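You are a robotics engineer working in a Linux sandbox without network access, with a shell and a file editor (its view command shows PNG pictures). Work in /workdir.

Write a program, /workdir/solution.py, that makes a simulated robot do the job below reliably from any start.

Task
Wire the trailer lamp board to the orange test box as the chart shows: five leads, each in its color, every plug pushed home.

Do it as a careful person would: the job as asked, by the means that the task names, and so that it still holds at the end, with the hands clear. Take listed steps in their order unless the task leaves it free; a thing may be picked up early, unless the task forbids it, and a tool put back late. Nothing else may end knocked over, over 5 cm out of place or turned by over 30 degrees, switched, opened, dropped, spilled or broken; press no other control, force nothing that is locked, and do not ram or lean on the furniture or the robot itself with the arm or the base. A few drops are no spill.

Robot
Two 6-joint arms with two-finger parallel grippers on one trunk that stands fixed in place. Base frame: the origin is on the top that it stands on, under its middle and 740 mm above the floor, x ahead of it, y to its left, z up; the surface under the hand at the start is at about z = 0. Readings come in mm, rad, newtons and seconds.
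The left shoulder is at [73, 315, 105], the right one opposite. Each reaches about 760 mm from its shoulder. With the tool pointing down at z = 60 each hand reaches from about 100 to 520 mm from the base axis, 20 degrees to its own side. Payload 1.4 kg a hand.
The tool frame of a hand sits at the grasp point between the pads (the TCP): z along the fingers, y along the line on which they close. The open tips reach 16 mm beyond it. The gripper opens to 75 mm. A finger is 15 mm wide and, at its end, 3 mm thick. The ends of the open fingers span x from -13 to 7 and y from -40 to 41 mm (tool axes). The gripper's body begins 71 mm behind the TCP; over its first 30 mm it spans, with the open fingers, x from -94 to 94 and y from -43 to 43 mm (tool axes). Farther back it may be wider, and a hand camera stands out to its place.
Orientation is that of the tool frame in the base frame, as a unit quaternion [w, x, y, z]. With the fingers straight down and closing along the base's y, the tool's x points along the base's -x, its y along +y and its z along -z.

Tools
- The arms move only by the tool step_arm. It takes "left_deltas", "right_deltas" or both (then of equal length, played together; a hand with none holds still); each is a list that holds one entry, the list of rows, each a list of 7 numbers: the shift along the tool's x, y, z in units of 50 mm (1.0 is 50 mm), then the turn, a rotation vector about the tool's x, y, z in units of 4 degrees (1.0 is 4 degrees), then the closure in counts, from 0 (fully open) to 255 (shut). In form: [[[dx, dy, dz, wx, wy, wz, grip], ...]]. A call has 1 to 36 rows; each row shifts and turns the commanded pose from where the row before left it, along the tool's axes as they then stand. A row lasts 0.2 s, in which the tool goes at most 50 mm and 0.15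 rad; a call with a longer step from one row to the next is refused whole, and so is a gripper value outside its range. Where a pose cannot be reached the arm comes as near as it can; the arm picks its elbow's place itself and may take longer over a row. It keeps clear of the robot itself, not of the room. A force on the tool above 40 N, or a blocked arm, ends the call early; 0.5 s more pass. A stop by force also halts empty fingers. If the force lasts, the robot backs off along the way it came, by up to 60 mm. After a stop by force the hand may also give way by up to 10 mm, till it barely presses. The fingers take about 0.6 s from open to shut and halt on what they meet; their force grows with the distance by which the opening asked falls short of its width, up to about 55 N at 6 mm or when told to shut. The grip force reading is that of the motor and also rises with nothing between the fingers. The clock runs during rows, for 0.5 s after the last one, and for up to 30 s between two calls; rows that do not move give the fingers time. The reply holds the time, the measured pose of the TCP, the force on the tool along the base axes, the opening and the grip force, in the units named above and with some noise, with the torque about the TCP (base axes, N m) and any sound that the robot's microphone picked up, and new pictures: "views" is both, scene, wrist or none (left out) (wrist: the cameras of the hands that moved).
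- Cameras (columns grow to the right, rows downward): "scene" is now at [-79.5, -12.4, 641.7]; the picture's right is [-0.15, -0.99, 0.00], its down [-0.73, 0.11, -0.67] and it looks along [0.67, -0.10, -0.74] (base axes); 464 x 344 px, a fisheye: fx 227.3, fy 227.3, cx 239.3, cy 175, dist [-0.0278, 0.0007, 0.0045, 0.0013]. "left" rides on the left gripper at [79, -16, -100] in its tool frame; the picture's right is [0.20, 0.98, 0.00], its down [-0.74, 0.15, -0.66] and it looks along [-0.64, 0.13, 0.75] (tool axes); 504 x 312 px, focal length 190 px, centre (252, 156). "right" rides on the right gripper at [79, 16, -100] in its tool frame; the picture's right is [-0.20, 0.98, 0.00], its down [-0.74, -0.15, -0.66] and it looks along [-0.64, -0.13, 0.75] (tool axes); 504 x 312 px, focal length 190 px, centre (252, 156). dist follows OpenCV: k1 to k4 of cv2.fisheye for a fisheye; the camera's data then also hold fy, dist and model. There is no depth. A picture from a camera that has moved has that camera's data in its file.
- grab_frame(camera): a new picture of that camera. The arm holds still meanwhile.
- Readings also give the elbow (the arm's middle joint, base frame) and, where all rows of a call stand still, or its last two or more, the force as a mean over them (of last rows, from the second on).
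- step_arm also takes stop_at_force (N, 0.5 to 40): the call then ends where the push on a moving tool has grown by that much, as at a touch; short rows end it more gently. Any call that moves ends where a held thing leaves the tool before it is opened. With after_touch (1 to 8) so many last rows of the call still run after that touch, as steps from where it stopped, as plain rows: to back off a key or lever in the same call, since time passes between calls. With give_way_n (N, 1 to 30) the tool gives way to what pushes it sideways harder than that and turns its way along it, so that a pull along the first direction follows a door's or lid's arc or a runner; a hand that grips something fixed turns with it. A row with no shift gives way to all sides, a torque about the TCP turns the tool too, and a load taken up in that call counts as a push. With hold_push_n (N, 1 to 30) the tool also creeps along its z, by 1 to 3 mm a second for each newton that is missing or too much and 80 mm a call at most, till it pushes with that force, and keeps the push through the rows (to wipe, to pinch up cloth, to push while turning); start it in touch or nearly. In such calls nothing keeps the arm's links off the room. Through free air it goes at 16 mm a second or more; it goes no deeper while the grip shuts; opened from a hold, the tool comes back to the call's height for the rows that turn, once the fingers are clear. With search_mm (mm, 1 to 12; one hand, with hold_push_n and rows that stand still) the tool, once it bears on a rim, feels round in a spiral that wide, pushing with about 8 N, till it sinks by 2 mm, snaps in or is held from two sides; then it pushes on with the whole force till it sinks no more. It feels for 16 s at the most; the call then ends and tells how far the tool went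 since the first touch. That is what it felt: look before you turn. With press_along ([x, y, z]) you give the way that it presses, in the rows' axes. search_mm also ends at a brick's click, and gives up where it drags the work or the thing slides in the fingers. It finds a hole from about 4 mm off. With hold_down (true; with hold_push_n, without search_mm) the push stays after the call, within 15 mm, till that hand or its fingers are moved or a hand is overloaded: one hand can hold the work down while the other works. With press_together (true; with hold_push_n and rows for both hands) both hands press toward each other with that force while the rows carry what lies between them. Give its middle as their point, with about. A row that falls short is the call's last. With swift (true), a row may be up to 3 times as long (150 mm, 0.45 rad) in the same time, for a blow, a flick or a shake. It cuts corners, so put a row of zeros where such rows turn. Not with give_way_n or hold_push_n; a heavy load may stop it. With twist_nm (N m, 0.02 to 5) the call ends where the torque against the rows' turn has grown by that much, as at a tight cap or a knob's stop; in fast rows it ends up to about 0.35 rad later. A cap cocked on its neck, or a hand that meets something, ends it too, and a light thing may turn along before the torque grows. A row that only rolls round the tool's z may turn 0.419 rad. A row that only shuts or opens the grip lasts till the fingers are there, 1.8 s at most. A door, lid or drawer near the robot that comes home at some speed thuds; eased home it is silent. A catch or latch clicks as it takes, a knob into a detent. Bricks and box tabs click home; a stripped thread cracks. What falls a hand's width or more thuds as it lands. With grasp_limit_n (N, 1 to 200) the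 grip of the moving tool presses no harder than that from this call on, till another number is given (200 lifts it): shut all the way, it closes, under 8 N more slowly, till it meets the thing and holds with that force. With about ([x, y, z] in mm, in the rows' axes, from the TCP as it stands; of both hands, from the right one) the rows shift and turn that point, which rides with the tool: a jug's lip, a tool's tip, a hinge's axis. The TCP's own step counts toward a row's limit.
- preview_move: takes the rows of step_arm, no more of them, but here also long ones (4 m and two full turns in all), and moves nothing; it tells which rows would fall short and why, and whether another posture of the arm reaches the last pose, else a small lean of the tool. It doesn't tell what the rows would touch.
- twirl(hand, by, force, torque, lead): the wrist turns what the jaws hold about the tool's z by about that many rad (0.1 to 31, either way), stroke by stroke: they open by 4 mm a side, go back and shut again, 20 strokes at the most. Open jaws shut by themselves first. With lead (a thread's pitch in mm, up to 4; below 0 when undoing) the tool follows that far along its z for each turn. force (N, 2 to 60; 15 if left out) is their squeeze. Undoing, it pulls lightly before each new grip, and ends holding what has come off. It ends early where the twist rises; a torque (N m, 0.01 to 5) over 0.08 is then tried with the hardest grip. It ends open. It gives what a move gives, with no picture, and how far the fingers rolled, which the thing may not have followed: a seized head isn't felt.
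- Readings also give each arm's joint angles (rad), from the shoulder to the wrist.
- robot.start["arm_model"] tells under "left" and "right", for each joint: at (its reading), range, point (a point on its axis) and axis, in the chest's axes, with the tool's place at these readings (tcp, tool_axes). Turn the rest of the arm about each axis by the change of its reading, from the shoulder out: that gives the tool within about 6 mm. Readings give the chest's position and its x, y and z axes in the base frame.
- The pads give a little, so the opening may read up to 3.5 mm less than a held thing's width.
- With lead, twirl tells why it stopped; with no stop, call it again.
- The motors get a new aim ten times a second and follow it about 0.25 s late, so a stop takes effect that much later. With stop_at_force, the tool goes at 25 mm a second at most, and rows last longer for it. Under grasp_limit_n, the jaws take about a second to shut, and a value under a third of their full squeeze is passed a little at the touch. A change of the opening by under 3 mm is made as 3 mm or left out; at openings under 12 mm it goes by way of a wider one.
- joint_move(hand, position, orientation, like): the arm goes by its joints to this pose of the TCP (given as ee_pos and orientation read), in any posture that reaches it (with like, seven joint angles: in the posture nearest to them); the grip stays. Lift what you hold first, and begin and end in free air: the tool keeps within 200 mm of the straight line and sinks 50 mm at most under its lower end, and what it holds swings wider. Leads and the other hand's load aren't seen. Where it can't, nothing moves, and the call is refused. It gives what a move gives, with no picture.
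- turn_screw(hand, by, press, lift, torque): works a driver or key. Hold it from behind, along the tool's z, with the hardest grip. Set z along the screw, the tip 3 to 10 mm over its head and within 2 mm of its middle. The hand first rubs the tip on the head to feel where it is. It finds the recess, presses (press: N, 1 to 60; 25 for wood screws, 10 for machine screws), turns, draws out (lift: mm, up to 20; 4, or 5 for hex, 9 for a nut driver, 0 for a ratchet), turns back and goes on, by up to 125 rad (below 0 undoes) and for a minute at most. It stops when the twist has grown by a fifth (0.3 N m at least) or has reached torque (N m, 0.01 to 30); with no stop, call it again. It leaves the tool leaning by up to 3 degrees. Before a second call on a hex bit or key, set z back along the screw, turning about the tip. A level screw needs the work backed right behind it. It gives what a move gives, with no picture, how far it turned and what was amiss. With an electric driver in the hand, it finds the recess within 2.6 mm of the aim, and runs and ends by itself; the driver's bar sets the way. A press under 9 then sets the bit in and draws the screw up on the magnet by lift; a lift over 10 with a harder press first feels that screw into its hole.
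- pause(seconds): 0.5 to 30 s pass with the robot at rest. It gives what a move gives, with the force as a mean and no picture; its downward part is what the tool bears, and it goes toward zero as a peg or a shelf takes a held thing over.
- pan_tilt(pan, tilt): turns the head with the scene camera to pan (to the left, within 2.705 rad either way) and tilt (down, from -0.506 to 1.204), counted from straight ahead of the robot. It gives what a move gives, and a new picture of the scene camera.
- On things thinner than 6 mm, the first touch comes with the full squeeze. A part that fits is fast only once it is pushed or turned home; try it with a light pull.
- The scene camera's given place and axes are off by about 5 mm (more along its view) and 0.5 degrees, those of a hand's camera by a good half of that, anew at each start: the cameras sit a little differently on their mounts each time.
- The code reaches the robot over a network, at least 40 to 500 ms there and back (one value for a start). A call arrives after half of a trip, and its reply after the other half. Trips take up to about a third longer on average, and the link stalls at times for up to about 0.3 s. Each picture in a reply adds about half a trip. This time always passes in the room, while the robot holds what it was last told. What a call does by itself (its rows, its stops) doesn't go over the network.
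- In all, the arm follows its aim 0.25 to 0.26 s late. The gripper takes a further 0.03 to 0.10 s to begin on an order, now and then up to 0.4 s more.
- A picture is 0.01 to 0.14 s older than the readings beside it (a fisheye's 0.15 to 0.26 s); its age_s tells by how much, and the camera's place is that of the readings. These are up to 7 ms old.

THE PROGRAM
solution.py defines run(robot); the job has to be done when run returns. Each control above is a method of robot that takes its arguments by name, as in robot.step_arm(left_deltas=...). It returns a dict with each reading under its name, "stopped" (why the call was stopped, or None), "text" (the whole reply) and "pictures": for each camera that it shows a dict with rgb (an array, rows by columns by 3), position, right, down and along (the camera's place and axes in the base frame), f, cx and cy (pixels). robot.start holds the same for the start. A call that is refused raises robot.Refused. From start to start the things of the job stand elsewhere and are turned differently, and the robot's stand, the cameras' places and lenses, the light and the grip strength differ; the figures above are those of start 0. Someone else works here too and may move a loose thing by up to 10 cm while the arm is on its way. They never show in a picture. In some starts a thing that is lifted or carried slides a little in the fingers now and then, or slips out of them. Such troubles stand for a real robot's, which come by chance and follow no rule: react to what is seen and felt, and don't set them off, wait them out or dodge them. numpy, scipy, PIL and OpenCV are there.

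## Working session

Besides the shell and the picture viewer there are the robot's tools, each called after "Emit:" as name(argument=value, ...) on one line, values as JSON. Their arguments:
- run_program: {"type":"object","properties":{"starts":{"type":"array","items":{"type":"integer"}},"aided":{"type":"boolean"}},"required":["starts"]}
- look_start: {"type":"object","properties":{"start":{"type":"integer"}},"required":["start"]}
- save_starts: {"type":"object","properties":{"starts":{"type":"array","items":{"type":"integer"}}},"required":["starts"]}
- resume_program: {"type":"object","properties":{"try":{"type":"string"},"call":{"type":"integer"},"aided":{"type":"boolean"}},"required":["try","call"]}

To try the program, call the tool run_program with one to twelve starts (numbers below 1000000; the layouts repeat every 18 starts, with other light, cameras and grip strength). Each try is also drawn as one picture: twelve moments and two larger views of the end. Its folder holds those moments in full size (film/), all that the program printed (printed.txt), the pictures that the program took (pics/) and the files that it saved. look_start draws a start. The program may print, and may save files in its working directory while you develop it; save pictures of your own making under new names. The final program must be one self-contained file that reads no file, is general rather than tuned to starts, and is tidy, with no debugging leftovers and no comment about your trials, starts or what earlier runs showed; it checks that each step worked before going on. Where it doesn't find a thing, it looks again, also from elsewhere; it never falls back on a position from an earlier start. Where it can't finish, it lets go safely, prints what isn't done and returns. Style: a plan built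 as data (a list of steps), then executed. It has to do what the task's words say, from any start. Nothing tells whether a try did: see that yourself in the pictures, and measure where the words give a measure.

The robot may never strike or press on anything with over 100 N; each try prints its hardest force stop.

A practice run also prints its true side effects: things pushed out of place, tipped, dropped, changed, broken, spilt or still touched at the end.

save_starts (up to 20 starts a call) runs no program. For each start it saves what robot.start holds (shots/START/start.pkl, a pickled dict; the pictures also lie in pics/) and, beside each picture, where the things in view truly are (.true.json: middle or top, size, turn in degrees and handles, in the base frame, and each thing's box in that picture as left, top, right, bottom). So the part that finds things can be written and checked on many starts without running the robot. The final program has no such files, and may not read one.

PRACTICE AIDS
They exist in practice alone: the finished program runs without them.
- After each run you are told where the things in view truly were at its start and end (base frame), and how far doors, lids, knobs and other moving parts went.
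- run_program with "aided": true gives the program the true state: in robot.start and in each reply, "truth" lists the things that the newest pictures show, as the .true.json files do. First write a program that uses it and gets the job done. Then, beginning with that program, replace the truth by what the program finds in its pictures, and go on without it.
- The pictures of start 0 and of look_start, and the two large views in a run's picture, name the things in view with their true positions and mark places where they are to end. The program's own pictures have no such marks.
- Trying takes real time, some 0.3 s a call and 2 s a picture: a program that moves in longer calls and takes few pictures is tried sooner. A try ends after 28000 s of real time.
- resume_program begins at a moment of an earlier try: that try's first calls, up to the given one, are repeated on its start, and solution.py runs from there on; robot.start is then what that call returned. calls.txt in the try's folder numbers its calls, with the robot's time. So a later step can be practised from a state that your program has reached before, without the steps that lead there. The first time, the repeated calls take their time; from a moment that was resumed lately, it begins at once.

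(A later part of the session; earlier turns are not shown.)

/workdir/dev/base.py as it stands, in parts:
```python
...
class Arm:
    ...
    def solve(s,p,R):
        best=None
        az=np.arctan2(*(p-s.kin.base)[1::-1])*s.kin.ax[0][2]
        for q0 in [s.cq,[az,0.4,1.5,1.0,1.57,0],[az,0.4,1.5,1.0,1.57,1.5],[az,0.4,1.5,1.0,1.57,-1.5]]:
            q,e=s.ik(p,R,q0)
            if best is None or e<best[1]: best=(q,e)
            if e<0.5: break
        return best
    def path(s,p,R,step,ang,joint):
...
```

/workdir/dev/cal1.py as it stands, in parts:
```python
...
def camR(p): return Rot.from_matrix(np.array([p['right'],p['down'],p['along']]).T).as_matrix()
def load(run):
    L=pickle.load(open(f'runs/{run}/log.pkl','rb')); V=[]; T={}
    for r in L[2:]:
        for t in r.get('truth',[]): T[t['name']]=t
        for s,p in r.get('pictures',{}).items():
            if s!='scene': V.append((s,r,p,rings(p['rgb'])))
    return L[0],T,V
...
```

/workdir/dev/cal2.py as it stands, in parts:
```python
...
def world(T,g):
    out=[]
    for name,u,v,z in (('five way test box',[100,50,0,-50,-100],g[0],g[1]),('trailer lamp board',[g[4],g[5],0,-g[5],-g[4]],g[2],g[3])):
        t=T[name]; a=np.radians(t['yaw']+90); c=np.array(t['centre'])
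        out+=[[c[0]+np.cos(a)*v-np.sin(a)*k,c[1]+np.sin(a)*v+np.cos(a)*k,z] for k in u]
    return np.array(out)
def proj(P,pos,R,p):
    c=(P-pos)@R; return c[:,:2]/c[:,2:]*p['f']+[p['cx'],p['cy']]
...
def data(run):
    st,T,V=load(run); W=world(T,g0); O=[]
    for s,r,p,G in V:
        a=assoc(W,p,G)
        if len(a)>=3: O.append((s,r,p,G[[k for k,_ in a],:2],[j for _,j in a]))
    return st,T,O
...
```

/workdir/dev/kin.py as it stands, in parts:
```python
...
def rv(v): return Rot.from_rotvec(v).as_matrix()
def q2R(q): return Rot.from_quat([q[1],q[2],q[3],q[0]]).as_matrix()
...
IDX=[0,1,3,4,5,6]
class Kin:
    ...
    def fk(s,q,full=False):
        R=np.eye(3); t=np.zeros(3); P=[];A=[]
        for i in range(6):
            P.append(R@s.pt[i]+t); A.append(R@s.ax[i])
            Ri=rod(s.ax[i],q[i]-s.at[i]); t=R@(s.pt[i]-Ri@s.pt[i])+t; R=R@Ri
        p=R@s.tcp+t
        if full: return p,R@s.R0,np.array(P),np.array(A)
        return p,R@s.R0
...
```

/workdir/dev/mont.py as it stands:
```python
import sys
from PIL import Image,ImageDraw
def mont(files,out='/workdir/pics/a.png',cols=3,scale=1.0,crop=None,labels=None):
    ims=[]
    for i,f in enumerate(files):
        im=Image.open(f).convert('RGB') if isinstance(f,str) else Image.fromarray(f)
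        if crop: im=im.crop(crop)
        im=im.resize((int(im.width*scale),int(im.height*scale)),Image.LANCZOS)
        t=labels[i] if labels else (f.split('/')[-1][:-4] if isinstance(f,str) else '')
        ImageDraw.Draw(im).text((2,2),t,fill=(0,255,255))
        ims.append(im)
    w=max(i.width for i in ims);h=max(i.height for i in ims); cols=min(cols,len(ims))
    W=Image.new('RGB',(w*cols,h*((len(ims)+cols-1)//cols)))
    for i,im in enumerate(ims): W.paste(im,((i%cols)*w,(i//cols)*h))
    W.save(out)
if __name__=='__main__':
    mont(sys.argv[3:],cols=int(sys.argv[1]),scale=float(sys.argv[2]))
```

```bash
cd /workdir/runs/010*/; cut -c1-330 out.txt | sed 's/ dq \[[^]]*\]//' | tail -n +4; cd pics; python3 - <<'E'
import sys,glob; sys.path.insert(0,'/workdir/dev')
from mont import mont
mont(sorted(glob.glob('*_right.png'))[1:]+sorted(glob.glob('*_left.png'))[1:],cols=6,crop=(170,40,340,180),scale=1.45)
E
```

```text
4  t 9.8 at [ 228.7 -349.1    9.1] err [0.  0.3 0.4] F [-1.9  0.3  0. ] open 12.0 18.2  
5 240/3 t 11.7 at [ 228.7 -349.1    9.1] err [0.  0.3 0.4] F [-2.9  1.3 -0.3] open 12.0 18.5  
6 255/200 t 13.8 at [ 228.8 -348.4    9.1] err [0.2 1.  0.4] F [-2.3 -0.8 -0.6] open 11.6 54.3  
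7 214 t 15.8 at [ 228.7 -348.4    8.8] err [0.1 1.  0.1] F [-0.7  0.   0.3] open 12.5 5.2  
8 255 t 17.9 at [ 228.7 -348.4    8.8] err [0.1 1.  0.1] F [ 0.  -0.9  0. ] open 11.8 47.6  
9 212 t 19.9 at [ 228.7 -348.4    8.8] err [0.1 1.  0.1] F [ 0.3 -0.8 -0.8] open 12.9 0.6  
10 255/3 t 22.0 at [ 228.7 -348.4    8.8] err [0.1 1.  0.1] F [-0.2 -0.3  0.4] open 12.5 4.8  
11  t 23.3 at [ 228.7 -348.4    8.8] err [0.1 1.  0.1] F [ 0.1  0.  -0.6] open 24.5 0.1  
12 255/2 t 25.1 at [ 228.7 -348.4    8.8] err [0.1 1.  0.1] F [ 0.2 -0.7  0.9] open 12.5 4.9  
13 255/2 t 27.0 at [ 228.7 -348.4    8.8] err [0.1 1.  0.1] F [-0.1 -0.7 -0.8] open 12.5 5.6  
14  t 28.1 at [ 228.7 -348.4    8.8] err [0.1 1.  0.1] F [ 0.7  0.  -0.5] open 24.5 0.1  
15  t 31.1 at [ 228.7 -348.4    8.8] err [0.1 1.  0.1] F [-0.9 -0.5  0.2] open 12.5 5.0  
   plug [225.0, -354.0, 7.0] yaw 109.0 tilt 90
16  t 32.4 at [ 237.1 -349.6   83.7] err [ 8.5 -0.2 -4.9] F [-0.7  0.4 -1.4] open 12.5 5.5  
   plug [230.0, -355.0, 81.0] yaw 109.0 tilt 88
[[-0.8 -0.4  0.4]
 [ 0.   0.7  0.7]
 [-0.6  0.6 -0.6]]
17  t 35.6 at [278.9 -38.6 184. ] err [ -1.1  -8.6 -16. ] F [ 1.   0.2 -2.6] open 12.5 5.4  
18  t 37.5 at [279.  -32.4 194.5] err [-1.  -2.4 -5.5] F [1.1 1.  0.4] open 12.5 5.2  
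   plug [271.0, -30.0, 193.0] yaw 119.0 tilt 57
19  t 39.8 at [281.1 302.3 192.6] err [ 1.1  2.3 -7.4] F [-0.6  0.6 -2.1] open 0.0 37.8  
20  t 44.7 at [224.1   4.5 223.8] err [-2.7 -0.1 -4. ] F [ 1.3 -2.4  2.8] open 0.0 38.4  
21  t 46.7 at [225.8   4.4 225.6] err [-1.  -0.2 -2.2] F [ 0.1 -0.5  0.1] open 0.0 38.2  
22  t 47.9 at [249.8 -32.2 192.6] err [-1.1  5.7 -0.3] F [-0.7 -0.9  2.2] open 0.0 38.3  
23  t 49.9 at [250.5 -37.  193.5] err [-0.4  0.9  0.6] F [ 0.6 -0.8 -0.5] open 0.0 38.6  
   plug [271.0, -30.0, 194.0] yaw 119.0 tilt 57
25  t 52.2 at [255.  -31.6 187.8] err [-3.3 -6.7  5.5] F [-1.3 -5.3  3.4] open 0.0 38.2  
   plug [272.0, -29.0, 195.0] yaw 119.0 tilt 56
27  t 54.0 at [257.5 -29.  185.1] err [ -6.  -10.1   6.3] F [-1.4 -4.1  3.1] open 0.0 38.1  
   plug [275.0, -27.0, 194.0] yaw 118.0 tilt 49
29  t 55.8 at [263.6 -24.4 182.9] err [ -6.9 -10.4   5.4] F [-1.9 -3.6  4.2] open 0.0 38.2  
   plug [280.0, -25.0, 194.0] yaw 116.0 tilt 41
31  t 57.7 at [270.5 -20.2 181.5] err [-7.8 -9.8  2.8] F [-1.9 -3.5  1.9] open 0.0 38.6  
   plug [285.0, -23.0, 194.0] yaw 112.0 tilt 35
33  t 59.2 at [275.9 -17.2 181. ] err [-8.4 -8.2 -0.1] F [-2.5 -1.7 -0.6] open 0.0 37.9  
   plug [289.0, -23.0, 194.0] yaw 108.0 tilt 35
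35  t 60.8 at [257.1  18.2 214.4] err [ 0.8 -6.1  7.2] F [ 1.8  0.3 -0.1] open 0.0 39.1  
   plug [286.0, -21.0, 195.0] yaw 109.0 tilt 37
36  t 62.9 at [282.4 -30.9 198.9] err [ 2.4 -0.9 -1.1] F [ 2.  0. -1.] open 11.8 51.1  
   plug [284.0, -21.0, 195.0] yaw 109.0 tilt 37
```

View /workdir/pics/a.png

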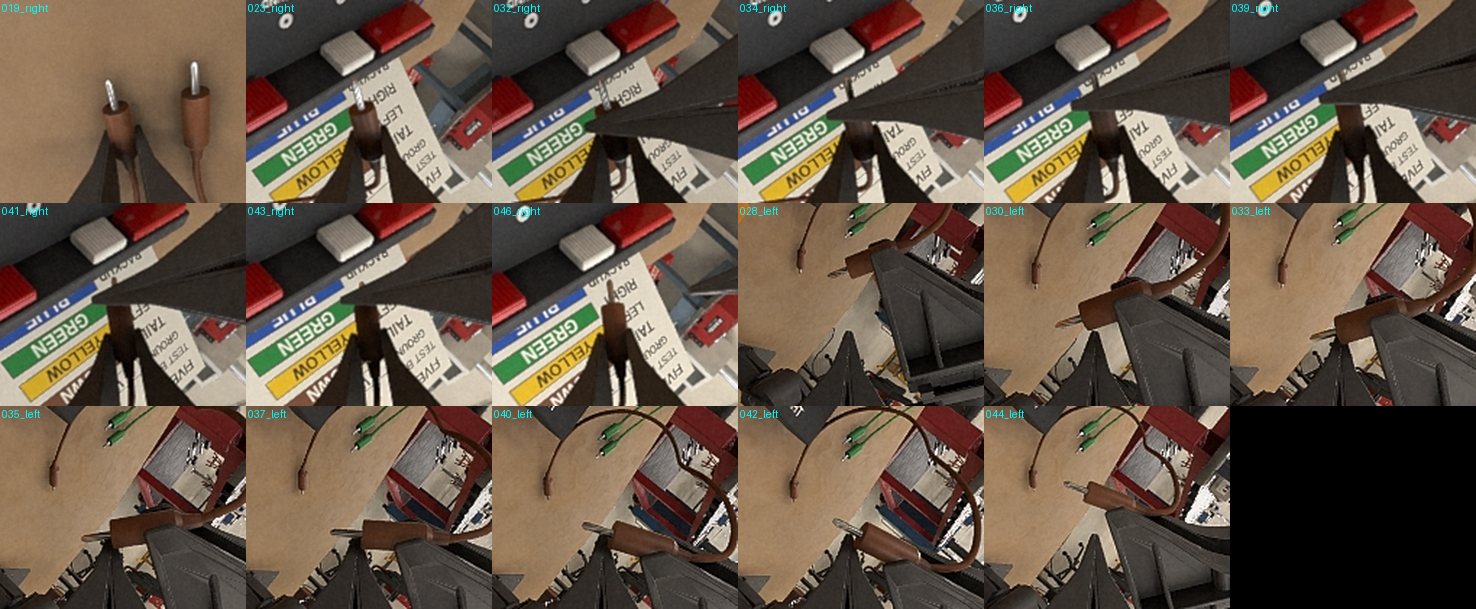

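```bash
cd /workdir; cat > dev/t5.py <<'E'
from cal1 import *
from mont import mont
def mount(r,s,p):
    pe=np.array(r[s+'_ee_pos']); Re=q2R(r[s+'_orientation'])
    return Re.T@(p['position']-pe),Re.T@camR(p)
ims=[]
for s in ('left','right'):
  for i in range(18):
    r=pickle.load(open(f'shots/{i}/start.pkl','rb')); p=r['pictures'][s]
    cp,cR=mount(r,s,p)
    c=(np.array([[6,-38,16],[6,38,16]])-cp)@cR; uv=c[:,:2]/c[:,2:]*p['f']+[p['cx'],p['cy']]
    if i<7: print(s,i,cp,p['f'],p['cx'],p['cy'],uv.ravel(),p['rgb'].shape)
    if i in (0,1,3,4,8,9):
      for u in uv:
        x,y=u.round().astype(int); im=cv2.resize(p['rgb'][y-14:y+26,x-16:x+16],None,fx=4,fy=4,interpolation=cv2.INTER_CUBIC)
        cv2.circle(im,(int((u[0]-x+16)*4),int((u[1]-y+14)*4)),2,(255,0,0),-1); ims.append(im)
mont(ims,cols=12)
E
python3 dev/t5.py
```

```text
left 0 [ 77.94 -16.62 -99.4 ] 189.7 252.0 156.0 [200.36 118.18 304.53 136.55] (312, 504, 3)
left 1 [ 78.41 -16.5  -99.85] 189.7 252.0 156.0 [200.13 118.75 303.83 136.95] (312, 504, 3)
left 2 [ 79.3  -16.23 -99.47] 189.7 252.0 156.0 [199.89 119.65 303.49 137.72] (312, 504, 3)
left 3 [ 78.89 -15.49 -99.35] 189.7 252.0 156.0 [198.73 119.28 302.7  137.48] (312, 504, 3)
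left 4 [ 78.42 -16.8  -99.48] 189.7 252.0 156.0 [200.58 119.04 304.4  137.37] (312, 504, 3)
left 5 [ 78.07 -16.59 -99.61] 189.7 252.0 156.0 [200.56 118.3  304.55 136.58] (312, 504, 3)
left 6 [ 78.36 -16.69 -99.3 ] 189.7 252.0 156.0 [200.2  118.98 304.21 137.24] (312, 504, 3)
right 0 [  78.72   16.31 -100.51] 189.7 252.0 156.0 [200.79 136.8  303.98 118.48] (312, 504, 3)
right 1 [  79.02   16.64 -100.31] 189.7 252.0 156.0 [200.16 137.46 303.22 119.04] (312, 504, 3)
right 2 [  78.01   15.85 -100.16] 189.7 252.0 156.0 [200.68 136.08 304.51 117.67] (312, 504, 3)
right 3 [  78.85   15.69 -100.44] 189.7 252.0 156.0 [201.14 137.04 304.43 118.81] (312, 504, 3)
right 4 [  78.53   16.85 -100.58] 189.7 252.0 156.0 [199.88 136.97 302.98 118.63] (312, 504, 3)
right 5 [  79.02   16.65 -100.25] 189.7 252.0 156.0 [200.2  137.04 303.37 118.86] (312, 504, 3)
right 6 [  78.73   16.75 -100.18] 189.7 252.0 156.0 [199.66 137.19 302.94 118.9 ] (312, 504, 3)
```

View /workdir/pics/a.png

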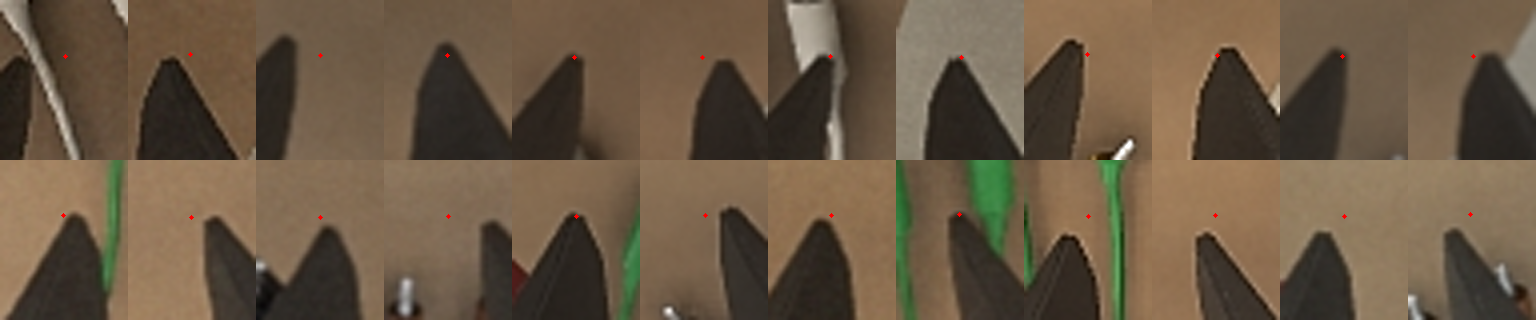

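```bash
cd /workdir; cat > dev/cal3.py <<'E'
from cal2 import *
def tips(rgb,pred):
    g=rgb.astype(np.float32).max(2); out=[]
    for u in pred:
        x,y=np.round(u).astype(int); k=4
        w=cv2.resize(g[y-16:y+20,x-16:x+16],None,fx=k,fy=k,interpolation=cv2.INTER_CUBIC)
        bg=np.median(w[:8*k]); fg=np.percentile(w[-8*k:],15)
        n,lab=cv2.connectedComponents((w<(bg+fg)/2).astype(np.uint8))
        b=np.bincount(lab[-1],minlength=n); b[0]=0; m=lab==b.argmax()
        ys,xs=np.nonzero(m); top=ys<=ys.min()+k*1.5
        out.append([x-16+(xs[top].mean()+.5)/k,y-16+ys.min()/k,bg,fg,(m[min(ys.min()+8*k,len(m)-1)]).sum()/k])
    return np.array(out)
def mount(r,s,p):
    pe=np.array(r[s+'_ee_pos']); Re=q2R(r[s+'_orientation'])
    return Re.T@(p['position']-pe),Re.T@camR(p)
if __name__=='__main__':
  for s in ('left','right'):
    A=[]
    for i in range(18):
        r=pickle.load(open(f'shots/{i}/start.pkl','rb')); p=r['pictures'][s]
        cp,cR=mount(r,s,p)
        c=(np.array([[6,-39,16],[6,39,16]])-cp)@cR; uv=c[:,:2]/c[:,2:]*p['f']+[p['cx'],p['cy']]
        t=tips(p['rgb'],uv)
        ok=(t[:,2]-t[:,3]>35).all() and (abs(t[:,4]-10.5)<3).all()
        print(s,i,ok,(t[:,:2]-uv).ravel(),t[:,2:].ravel().round()) if i<9 else 0
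        if ok: A.append((t[:,:2]-uv).ravel())
    print(len(A),np.mean(A,0),np.std(A,0))
E
python3 dev/cal3.py
cat > dev/cal4.py <<'E'
from cal3 import *
for run in ['006_start0','006_start4','006_start2']:
    st,T,O=data(run)
    K={s:Kin(st,s) for s in ('left','right')}
    n=len(O); N=9+24+6*n
    x=np.zeros(N); x[:6]=g0
    def view(x,i):
        s,r,p,uv,j=O[i]; o=9 if s=='left' else 21
        W=world(T,x[:6]); W[5:,:2]+=x[6:8]; c=W[7].copy(); W[5:]=(W[5:]-c)@rv([0,0,x[8]]).T+c
        q=np.array(r[s+'_joint angles'])[IDX]; cp,cR=mount(st,s,st['pictures'][s])
        pt,Rt=K[s].fk(q+x[o:o+6]+x[33+6*i:39+6*i])
        return (proj(W[j],pt+Rt@(cp+x[o+6:o+9]),Rt@rv(x[o+9:o+12])@cR,p)-uv).ravel()
    sd=np.r_[3,1,3,3,1,1,.7,.7,.007,np.tile(np.r_[np.ones(6)*.05,3,3,3,.005,.005,.005],2),np.ones(6*n)*.006]; x0=x.copy()
    for it in range(5):
        H=np.diag(1/sd**2); b=(x0-x)/sd**2; E=[]
        for i in range(n):
            o=9 if O[i][0]=='left' else 21; ix=np.r_[0:9,o:o+12,33+6*i:39+6*i]; e=view(x,i); E.append(e)
            J=np.array([(view(x+np.eye(N)[k]*1e-4,i)-e)/1e-4 for k in ix]).T
            w=1/(0.12**2+(e**2 if it>1 else 0*e)*0.3); H[np.ix_(ix,ix)]+=J.T@(J*w[:,None]); b[ix]-=J.T@(w*e)
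        x+=np.linalg.solve(H,b)
    E=np.concatenate(E); print(run,'res',np.median(abs(E)).round(3),E.std().round(2),x[:9])
    for s,o in (('left',9),('right',21)):
        D=np.degrees(np.array([x[33+6*i:39+6*i] for i in range(n) if O[i][0]==s]))
        print('  ',s,'dq',np.degrees(x[o:o+6]),'cam',x[o+6:o+9],np.degrees(x[o+9:o+12]),'play sd',D.std(0))
        if run=='006_start0' and s=='right': print(np.c_[D,np.array([np.array(O[i][1][s+'_joint angles'])[IDX] for i in range(n) if O[i][0]==s])])
E
python3 dev/cal4.py
```

```text
left 0 True [-9.91  0.33 -6.1   0.48] [ 93.  41.   9. 111.  39.  12.]
left 1 True [-7.39 -4.5  -1.51 -3.42] [111.  43.  11. 108.  43.  12.]
left 2 False [-12.1  -16.4    0.66  -1.95] [ 52.  51.  29. 126.  50.  12.]
left 3 True [ 1.   -0.52  4.24  0.3 ] [115.  44.  11. 113.  43.  12.]
left 4 True [-0.14  0.47 -2.46 -0.1 ] [ 90.  40.  10. 136.  41.  12.]
left 5 False [-13.59  -6.79  -3.2  -15.8 ] [36. 53. 32. 98. 56. 16.]
left 6 False [-8.11 12.03 -2.45 -0.46] [ 56.  55.   5. 139.  54.  12.]
left 7 False [  1.77 -15.66  -3.43   3.28] [ 42.  61.  14. 161.  59.  12.]
left 8 True [-2.58 -3.66  1.51 -2.03] [150.  56.  11. 142.  52.  12.]
10 [-3.34 -0.9   0.03 -0.24] [3.46 2.72 3.51 2.27]
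right 0 True [ 4.29 -0.52  4.26  0.03] [160.  50.  12. 155.  55.  11.]
right 1 True [3.19 1.81 9.37 1.22] [134.  44.  12. 138.  53.  10.]
right 2 False [ -0.83  -3.05  15.1  -16.41] [135.  45.  12. 138.  56.   3.]
right 3 True [ 0.76 -1.01  4.99 -1.8 ] [134.  41.  12. 138.  50.  12.]
right 4 True [-1.27  0.55 -1.01 -0.37] [147.  43.  12. 110.  54.  10.]
right 5 True [ 2.01 -2.26  6.09 -2.6 ] [ 91.  48.  12. 154.  53.  11.]
right 6 False [1.   1.09 1.33 1.36] [145.  46.  14. 146.  51.  10.]
right 7 False [  7.73 -15.66   3.6    0.16] [174.  60.   2. 178.  66.  11.]
right 8 False [-15.57 -10.04  -3.57   4.4 ] [138.  51.   1. 161.  60.  10.]
7 [ 0.66  0.32  3.4  -0.21] [2.66 1.81 4.64 2.05]
006_start0 res 0.016 0.03 [ 11.48  47.32 -19.23  35.52 150.01  70.03   0.04   0.12   0.  ]
   left dq [ 0.33  1.27 -0.14 -0.17  0.01 -4.52] cam [-2.41  4.56 -0.72] [ 0.02  0.18 -0.04] play sd [0.16 0.06 0.06 0.11 0.08 0.1 ]
   right dq [ 0.07  0.18  0.67 -0.14  1.19  6.59] cam [ 1.65 -1.35 -1.3 ] [-0.01 -0.08  0.1 ] play sd [0.11 0.08 0.06 0.11 0.09 0.12]
[[ 0.03 -0.05 -0.02 -0.02 -0.04 -0.09  0.74  0.49  1.18  1.3   1.64  0.43]
 [-0.11  0.11  0.04 -0.04  0.03  0.1   0.89  0.74  0.73  1.42  1.64  0.27]
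 [ 0.15  0.07  0.12  0.09 -0.19  0.12  1.08  0.84  0.61  1.36  1.65  0.26]
 [ 0.17 -0.14 -0.01  0.25 -0.07 -0.17  1.02  0.28  1.51  1.13  1.7   0.51]
 [ 0.14 -0.09 -0.08 -0.02 -0.06 -0.09  0.79  0.24  1.41  1.28  1.77  0.7 ]
 [-0.12 -0.1   0.01  0.    0.07  0.1   0.94  0.45  1.27  1.31  1.64  0.57]
 [ 0.07  0.01 -0.02 -0.03 -0.07  0.09  0.84  0.42  1.23  1.24  1.7   0.44]
 [-0.03 -0.02  0.11  0.18  0.02  0.19  1.07  0.33  1.46  0.96  1.68  0.22]
 [-0.09  0.08 -0.09 -0.16  0.1   0.08  0.84  0.59  0.88  1.35  1.59  0.03]
 [-0.13  0.08 -0.   -0.1   0.02  0.02  0.84  0.66  0.76  1.42  1.68  0.39]
 [-0.02 -0.02 -0.04 -0.02  0.14 -0.18  0.72  0.38  1.31  1.36  1.67  0.66]
 [-0.2   0.02  0.03 -0.03  0.03  0.09  0.98  0.47  1.22  1.11  1.55 -0.07]
 [ 0.13 -0.05  0.01  0.04 -0.09 -0.02  0.89  0.63  0.99  1.17  1.63  0.18]
 [ 0.02  0.12 -0.04 -0.14  0.13 -0.17  0.81  0.64  0.94  1.46  1.61  0.34]]
006_start4 res 0.025 0.04 [ 11.28  46.82 -18.96  35.65 149.96  70.04   0.06   0.06   0.  ]
   left dq [ 2.43 -1.38  0.82 -2.48  2.61 -1.59] cam [ 3.48  0.43 -0.42] [-0.12  0.06 -0.  ] play sd [0.23 0.32 0.14 0.37 0.16 0.18]
   right dq [-0.53  1.55  0.09  1.34  1.54 -0.26] cam [-3.79  0.89 -6.45] [-0.22  0.1  -0.03] play sd [0.32 0.15 0.13 0.14 0.11 0.16]
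006_start2 res 0.02 0.07 [ 13.19  47.23 -17.49  34.97 149.94  69.98   0.14   0.12   0.  ]
   left dq [ 0.64  1.03 -0.37 -0.2   1.3  -0.44] cam [-5.28  1.86  1.14] [ 0.13  0.24 -0.02] play sd [0.13 0.04 0.05 0.11 0.14 0.12]
   right dq [ 0.81  0.62  0.1  -1.7   0.48  0.99] cam [-5.7  -2.44  2.33] [0.09 0.35 0.04] play sd [0.13 0.09 0.08 0.1  0.16 0.13]
```

```bash
cd /workdir && ls -la . dev runs && cat dev/kin.py dev/base.py
```

```text
.:
total 40
drwxr-xr-x  7 agent agent 4096 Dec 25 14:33 .
drwxr-xr-x 22 root  root  4096 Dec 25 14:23 ..
drwxr-xr-x  2 agent agent 4096 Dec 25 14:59 dev
drwxr-xr-x  2 agent agent 4096 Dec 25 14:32 pics
drwxr-xr-x 13 agent agent 4096 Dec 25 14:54 runs
drwxr-xr-x 20 agent agent 4096 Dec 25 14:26 shots
-rw-r--r--  1 agent agent 7730 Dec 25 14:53 solution.py
drwxr-xr-x  3 agent agent 4096 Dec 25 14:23 start0
-rw-r--r--  1 agent agent  817 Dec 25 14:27 truth.py

dev:
total 80
drwxr-xr-x 2 agent agent 4096 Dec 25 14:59 .
drwxr-xr-x 7 agent agent 4096 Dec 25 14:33 ..
-rw-r--r-- 1 agent agent 3742 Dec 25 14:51 base.py
-rw-r--r-- 1 agent agent 1977 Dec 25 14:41 cal1.py
-rw-r--r-- 1 agent agent 2863 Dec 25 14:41 cal2.py
-rw-r--r-- 1 agent agent 1301 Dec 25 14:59 cal3.py
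-rw-r--r-- 1 agent agent 1591 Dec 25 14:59 cal4.py
-rw-r--r-- 1 agent agent 1119 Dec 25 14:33 e1.py
-rw-r--r-- 1 agent agent  745 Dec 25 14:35 e2.py
-rw-r--r-- 1 agent agent  579 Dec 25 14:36 e3.py
-rw-r--r-- 1 agent agent 1053 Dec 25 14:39 e4.py
-rw-r--r-- 1 agent agent 1165 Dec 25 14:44 e5.py
-rw-r--r-- 1 agent agent 2128 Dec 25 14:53 e6.py
-rw-r--r-- 1 agent agent 1860 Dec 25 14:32 kin.py
-rw-r--r-- 1 agent agent  862 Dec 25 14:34 mont.py
-rw-r--r-- 1 agent agent  773 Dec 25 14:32 t1.py
-rw-r--r-- 1 agent agent  861 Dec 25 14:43 t2.py
-rw-r--r-- 1 agent agent 1013 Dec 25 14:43 t3.py
-rw-r--r-- 1 agent agent  573 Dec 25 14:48 t4.py
-rw-r--r-- 1 agent agent  770 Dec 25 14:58 t5.py

runs:
total 52
drwxr-xr-x 13 agent agent 4096 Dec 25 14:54 .
drwxr-xr-x  7 agent agent 4096 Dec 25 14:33 ..
drwxr-xr-x  3 agent agent 4096 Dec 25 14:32 002_start5
drwxr-xr-x  4 agent agent 4096 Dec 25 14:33 003_start0
drwxr-xr-x  4 agent agent 4096 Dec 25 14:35 004_start0
drwxr-xr-x  4 agent agent 4096 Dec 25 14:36 005_start4
drwxr-xr-x  4 agent agent 4096 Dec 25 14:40 006_start0
drwxr-xr-x  4 agent agent 4096 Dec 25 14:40 006_start2
drwxr-xr-x  4 agent agent 4096 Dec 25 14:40 006_start4
drwxr-xr-x  4 agent agent 4096 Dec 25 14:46 007_start0
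drwxr-xr-x  4 agent agent 4096 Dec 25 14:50 008_start0
drwxr-xr-x  4 agent agent 4096 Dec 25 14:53 009_start0
drwxr-xr-x  4 agent agent 4096 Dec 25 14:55 010_start0
import numpy as np
from scipy.spatial.transform import Rotation as Rot
def rv(v): return Rot.from_rotvec(v).as_matrix()
def q2R(q): return Rot.from_quat([q[1],q[2],q[3],q[0]]).as_matrix()
def R2q(R):
    x,y,z,w=Rot.from_matrix(R).as_quat(); return [float(w),float(x),float(y),float(z)]
def rod(a,t):
    K=np.array([[0,-a[2],a[1]],[a[2],0,-a[0]],[-a[1],a[0],0]])
    return np.eye(3)+np.sin(t)*K+(1-np.cos(t))*K@K
IDX=[0,1,3,4,5,6]
class Kin:
    def __init__(s,start,side):
        m=start['arm_model'][side]; c=np.array(start['chest position'])
        s.at=np.array(m['at'])[IDX]; s.rng=np.array(m['range'])[IDX]
        s.pt=np.array(m['point'])[IDX]+c; s.ax=np.array(m['axis'])[IDX]; s.ax/=np.linalg.norm(s.ax,axis=1)[:,None]
        s.tcp=np.array(m['tcp'])+c; s.R0=Rot.from_matrix(np.array(m['tool_axes']).T).as_matrix()
        s.base=s.pt[0].copy()
    def fk(s,q,full=False):
        R=np.eye(3); t=np.zeros(3); P=[];A=[]
        for i in range(6):
            P.append(R@s.pt[i]+t); A.append(R@s.ax[i])
            Ri=rod(s.ax[i],q[i]-s.at[i]); t=R@(s.pt[i]-Ri@s.pt[i])+t; R=R@Ri
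        p=R@s.tcp+t
        if full: return p,R@s.R0,np.array(P),np.array(A)
        return p,R@s.R0
    def ik(s,p,R,q0,margin=0.03,n=60):
        q=np.array(q0,float)
        for _ in range(n):
            pp,RR,P,A=s.fk(q,True)
            e=np.r_[p-pp,200*Rot.from_matrix(R@RR.T).as_rotvec()]
            if np.linalg.norm(e)<0.05: break
            J=np.vstack([np.cross(A,pp-P).T,200*A.T])
            dq=np.linalg.solve(J.T@J+25*np.eye(6),J.T@e)
            dq*=min(1,0.4/np.abs(dq).max())
            q=np.clip(q+dq,s.rng[:,0]+margin,s.rng[:,1]-margin)
        return q,np.linalg.norm(e)
def toolR(az,lean):
    """lean>0: fingers lean toward azimuth az, camera on the opposite (low) side"""
    D=np.diag([-1.,1,-1])
    return rv([0,0,az])@rv([0,-lean,0])@D
import pickle,os,time
np.set_printoptions(precision=1,suppress=True,linewidth=200)
d=np.radians
OUT=open('out.txt','w')
def say(*a): print(*a,file=OUT,flush=True)
class Arm:
    def __init__(s,robot,side,dq=np.zeros(6)):
        s.r=robot; s.side=side; s.kin=Kin(robot.start,side); s.grip=0; s.dq=dq; s.note(robot.start); s.sync()
    def sync(s): s.cq=s.q.copy()
    @property
    def cp(s): return s.kin.fk(s.cq+s.dq)[0]
    @property
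    def cR(s): return s.kin.fk(s.cq+s.dq)[1]
    def note(s,r):
        s.last=r
        s.q=np.array(r[s.side+'_joint angles'])[IDX]; s.p,s.R=s.kin.fk(s.q+s.dq)
        s.f=np.array(r[s.side+'_ft_force']); s.open=r[s.side+'_opening']
        LOG.append({k:v for k,v in r.items()})
        return r
    def ik(s,p,R,q0):
        s.kin.rng+=s.dq[:,None]; q,e=s.kin.ik(p,R,np.array(q0)+s.dq); s.kin.rng-=s.dq[:,None]
        return q-s.dq,e
    def solve(s,p,R):
        best=None
        az=np.arctan2(*(p-s.kin.base)[1::-1])*s.kin.ax[0][2]
        for q0 in [s.cq,[az,0.4,1.5,1.0,1.57,0],[az,0.4,1.5,1.0,1.57,1.5],[az,0.4,1.5,1.0,1.57,-1.5]]:
            q,e=s.ik(p,R,q0)
            if best is None or e<best[1]: best=(q,e)
            if e<0.5: break
        return best
    def path(s,p,R,step,ang,joint):
        if joint:
            q,e=s.solve(p,R)
            if e>1: say('IK miss',p,e,np.round(q,2).tolist())
            for n in range(1,200):
                Q=[s.cq+(q-s.cq)*i/n for i in range(n+1)]; P=[s.kin.fk(x) for x in Q]
                if all(np.linalg.norm(a[0]-b[0])<step and Rot.from_matrix(a[1].T@b[1]).magnitude()<ang for a,b in zip(P,P[1:])): break
            return Q[1:]
        cp,cR=s.cp,s.cR
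        w=Rot.from_matrix(cR.T@R).as_rotvec()
        n=int(max(1,np.ceil(np.linalg.norm(p-cp)/step),np.ceil(np.linalg.norm(w)/ang)))
        q=s.cq; Q=[]
        for i in range(1,n+1):
            q,e=s.ik(cp+(p-cp)*i/n,cR@rv(w*i/n),q); Q.append(q)
            if e>1: say('line miss',i,e,np.round(q,2).tolist())
        return Q
    def play(s,Q,tail=0,tag='',**k):
        rows=[]; a=s.kin.fk(s.cq)
        for q in Q:
            b=s.kin.fk(q)
            rows.append([*map(float,a[1].T@(b[0]-a[0])/50),*map(float,np.degrees(Rot.from_matrix(a[1].T@b[1]).as_rotvec())/4),int(s.grip)]); a=b
        rows+=[[0,0,0,0,0,0,int(s.grip)]]*tail
        for i in range(0,len(rows),36):
            r=s.note(s.r.step_arm(**{s.side+'_deltas':[rows[i:i+36]]},**k))
        if len(Q): s.cq=Q[-1]
        extra=[l for l in r['text'].split('\n')[1:] if not l.startswith(('left_','right_','chest','head pan')) and 'joints allow' not in l]
        say(len(LOG)-2,tag,'t',r['time_s'],'at',s.p,'err',s.p-s.cp,'dq',np.degrees(s.q-s.cq),'F',s.f,'open',s.open,r[s.side+'_gripper_force'],(r['stopped'] or '')[:60],[e[:200] for e in extra if not e.startswith('stopped')] or '')
        if r['stopped']: s.sync()
        return r
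    def go(s,p,R=None,step=40,ang=0.12,joint=False,**k):
        p=np.array(p,float); R=s.cR if R is None else R
        return s.play(s.path(p,R,step,ang,joint),**k)
    def look(s):
        r=s.r.grab_frame(camera=s.side); LOG.append(dict(r)); return r
    def shut(s,g,**k):
        s.grip=g; return s.play([s.cq],**k)
    def dither(s,amp=(1.5,1.2,0.9,0.6,0.3),**k):
        q=s.cq.copy(); v=d(np.array([0.7,0.7,0.9,1.3,1.3,1.3]))*[1,1,-1,1,1,1]
        return s.play([q+v*a*(-1)**i for i,a in enumerate(amp)]+[q],**k)
def plugs(r,name,near):
    T=[t for t in r.get('truth',[]) if t['name'].startswith(name) and 'plug' in t['name']]
    if not T: return say('   not seen')
    t=min(T,key=lambda t:np.linalg.norm(np.array(t['centre'])-near)); say('   plug',t['centre'],'yaw',t['yaw'],'tilt',t['tilt']); return t
LOG=[]
def dump(): pickle.dump(LOG,open('log.pkl','wb'))
```

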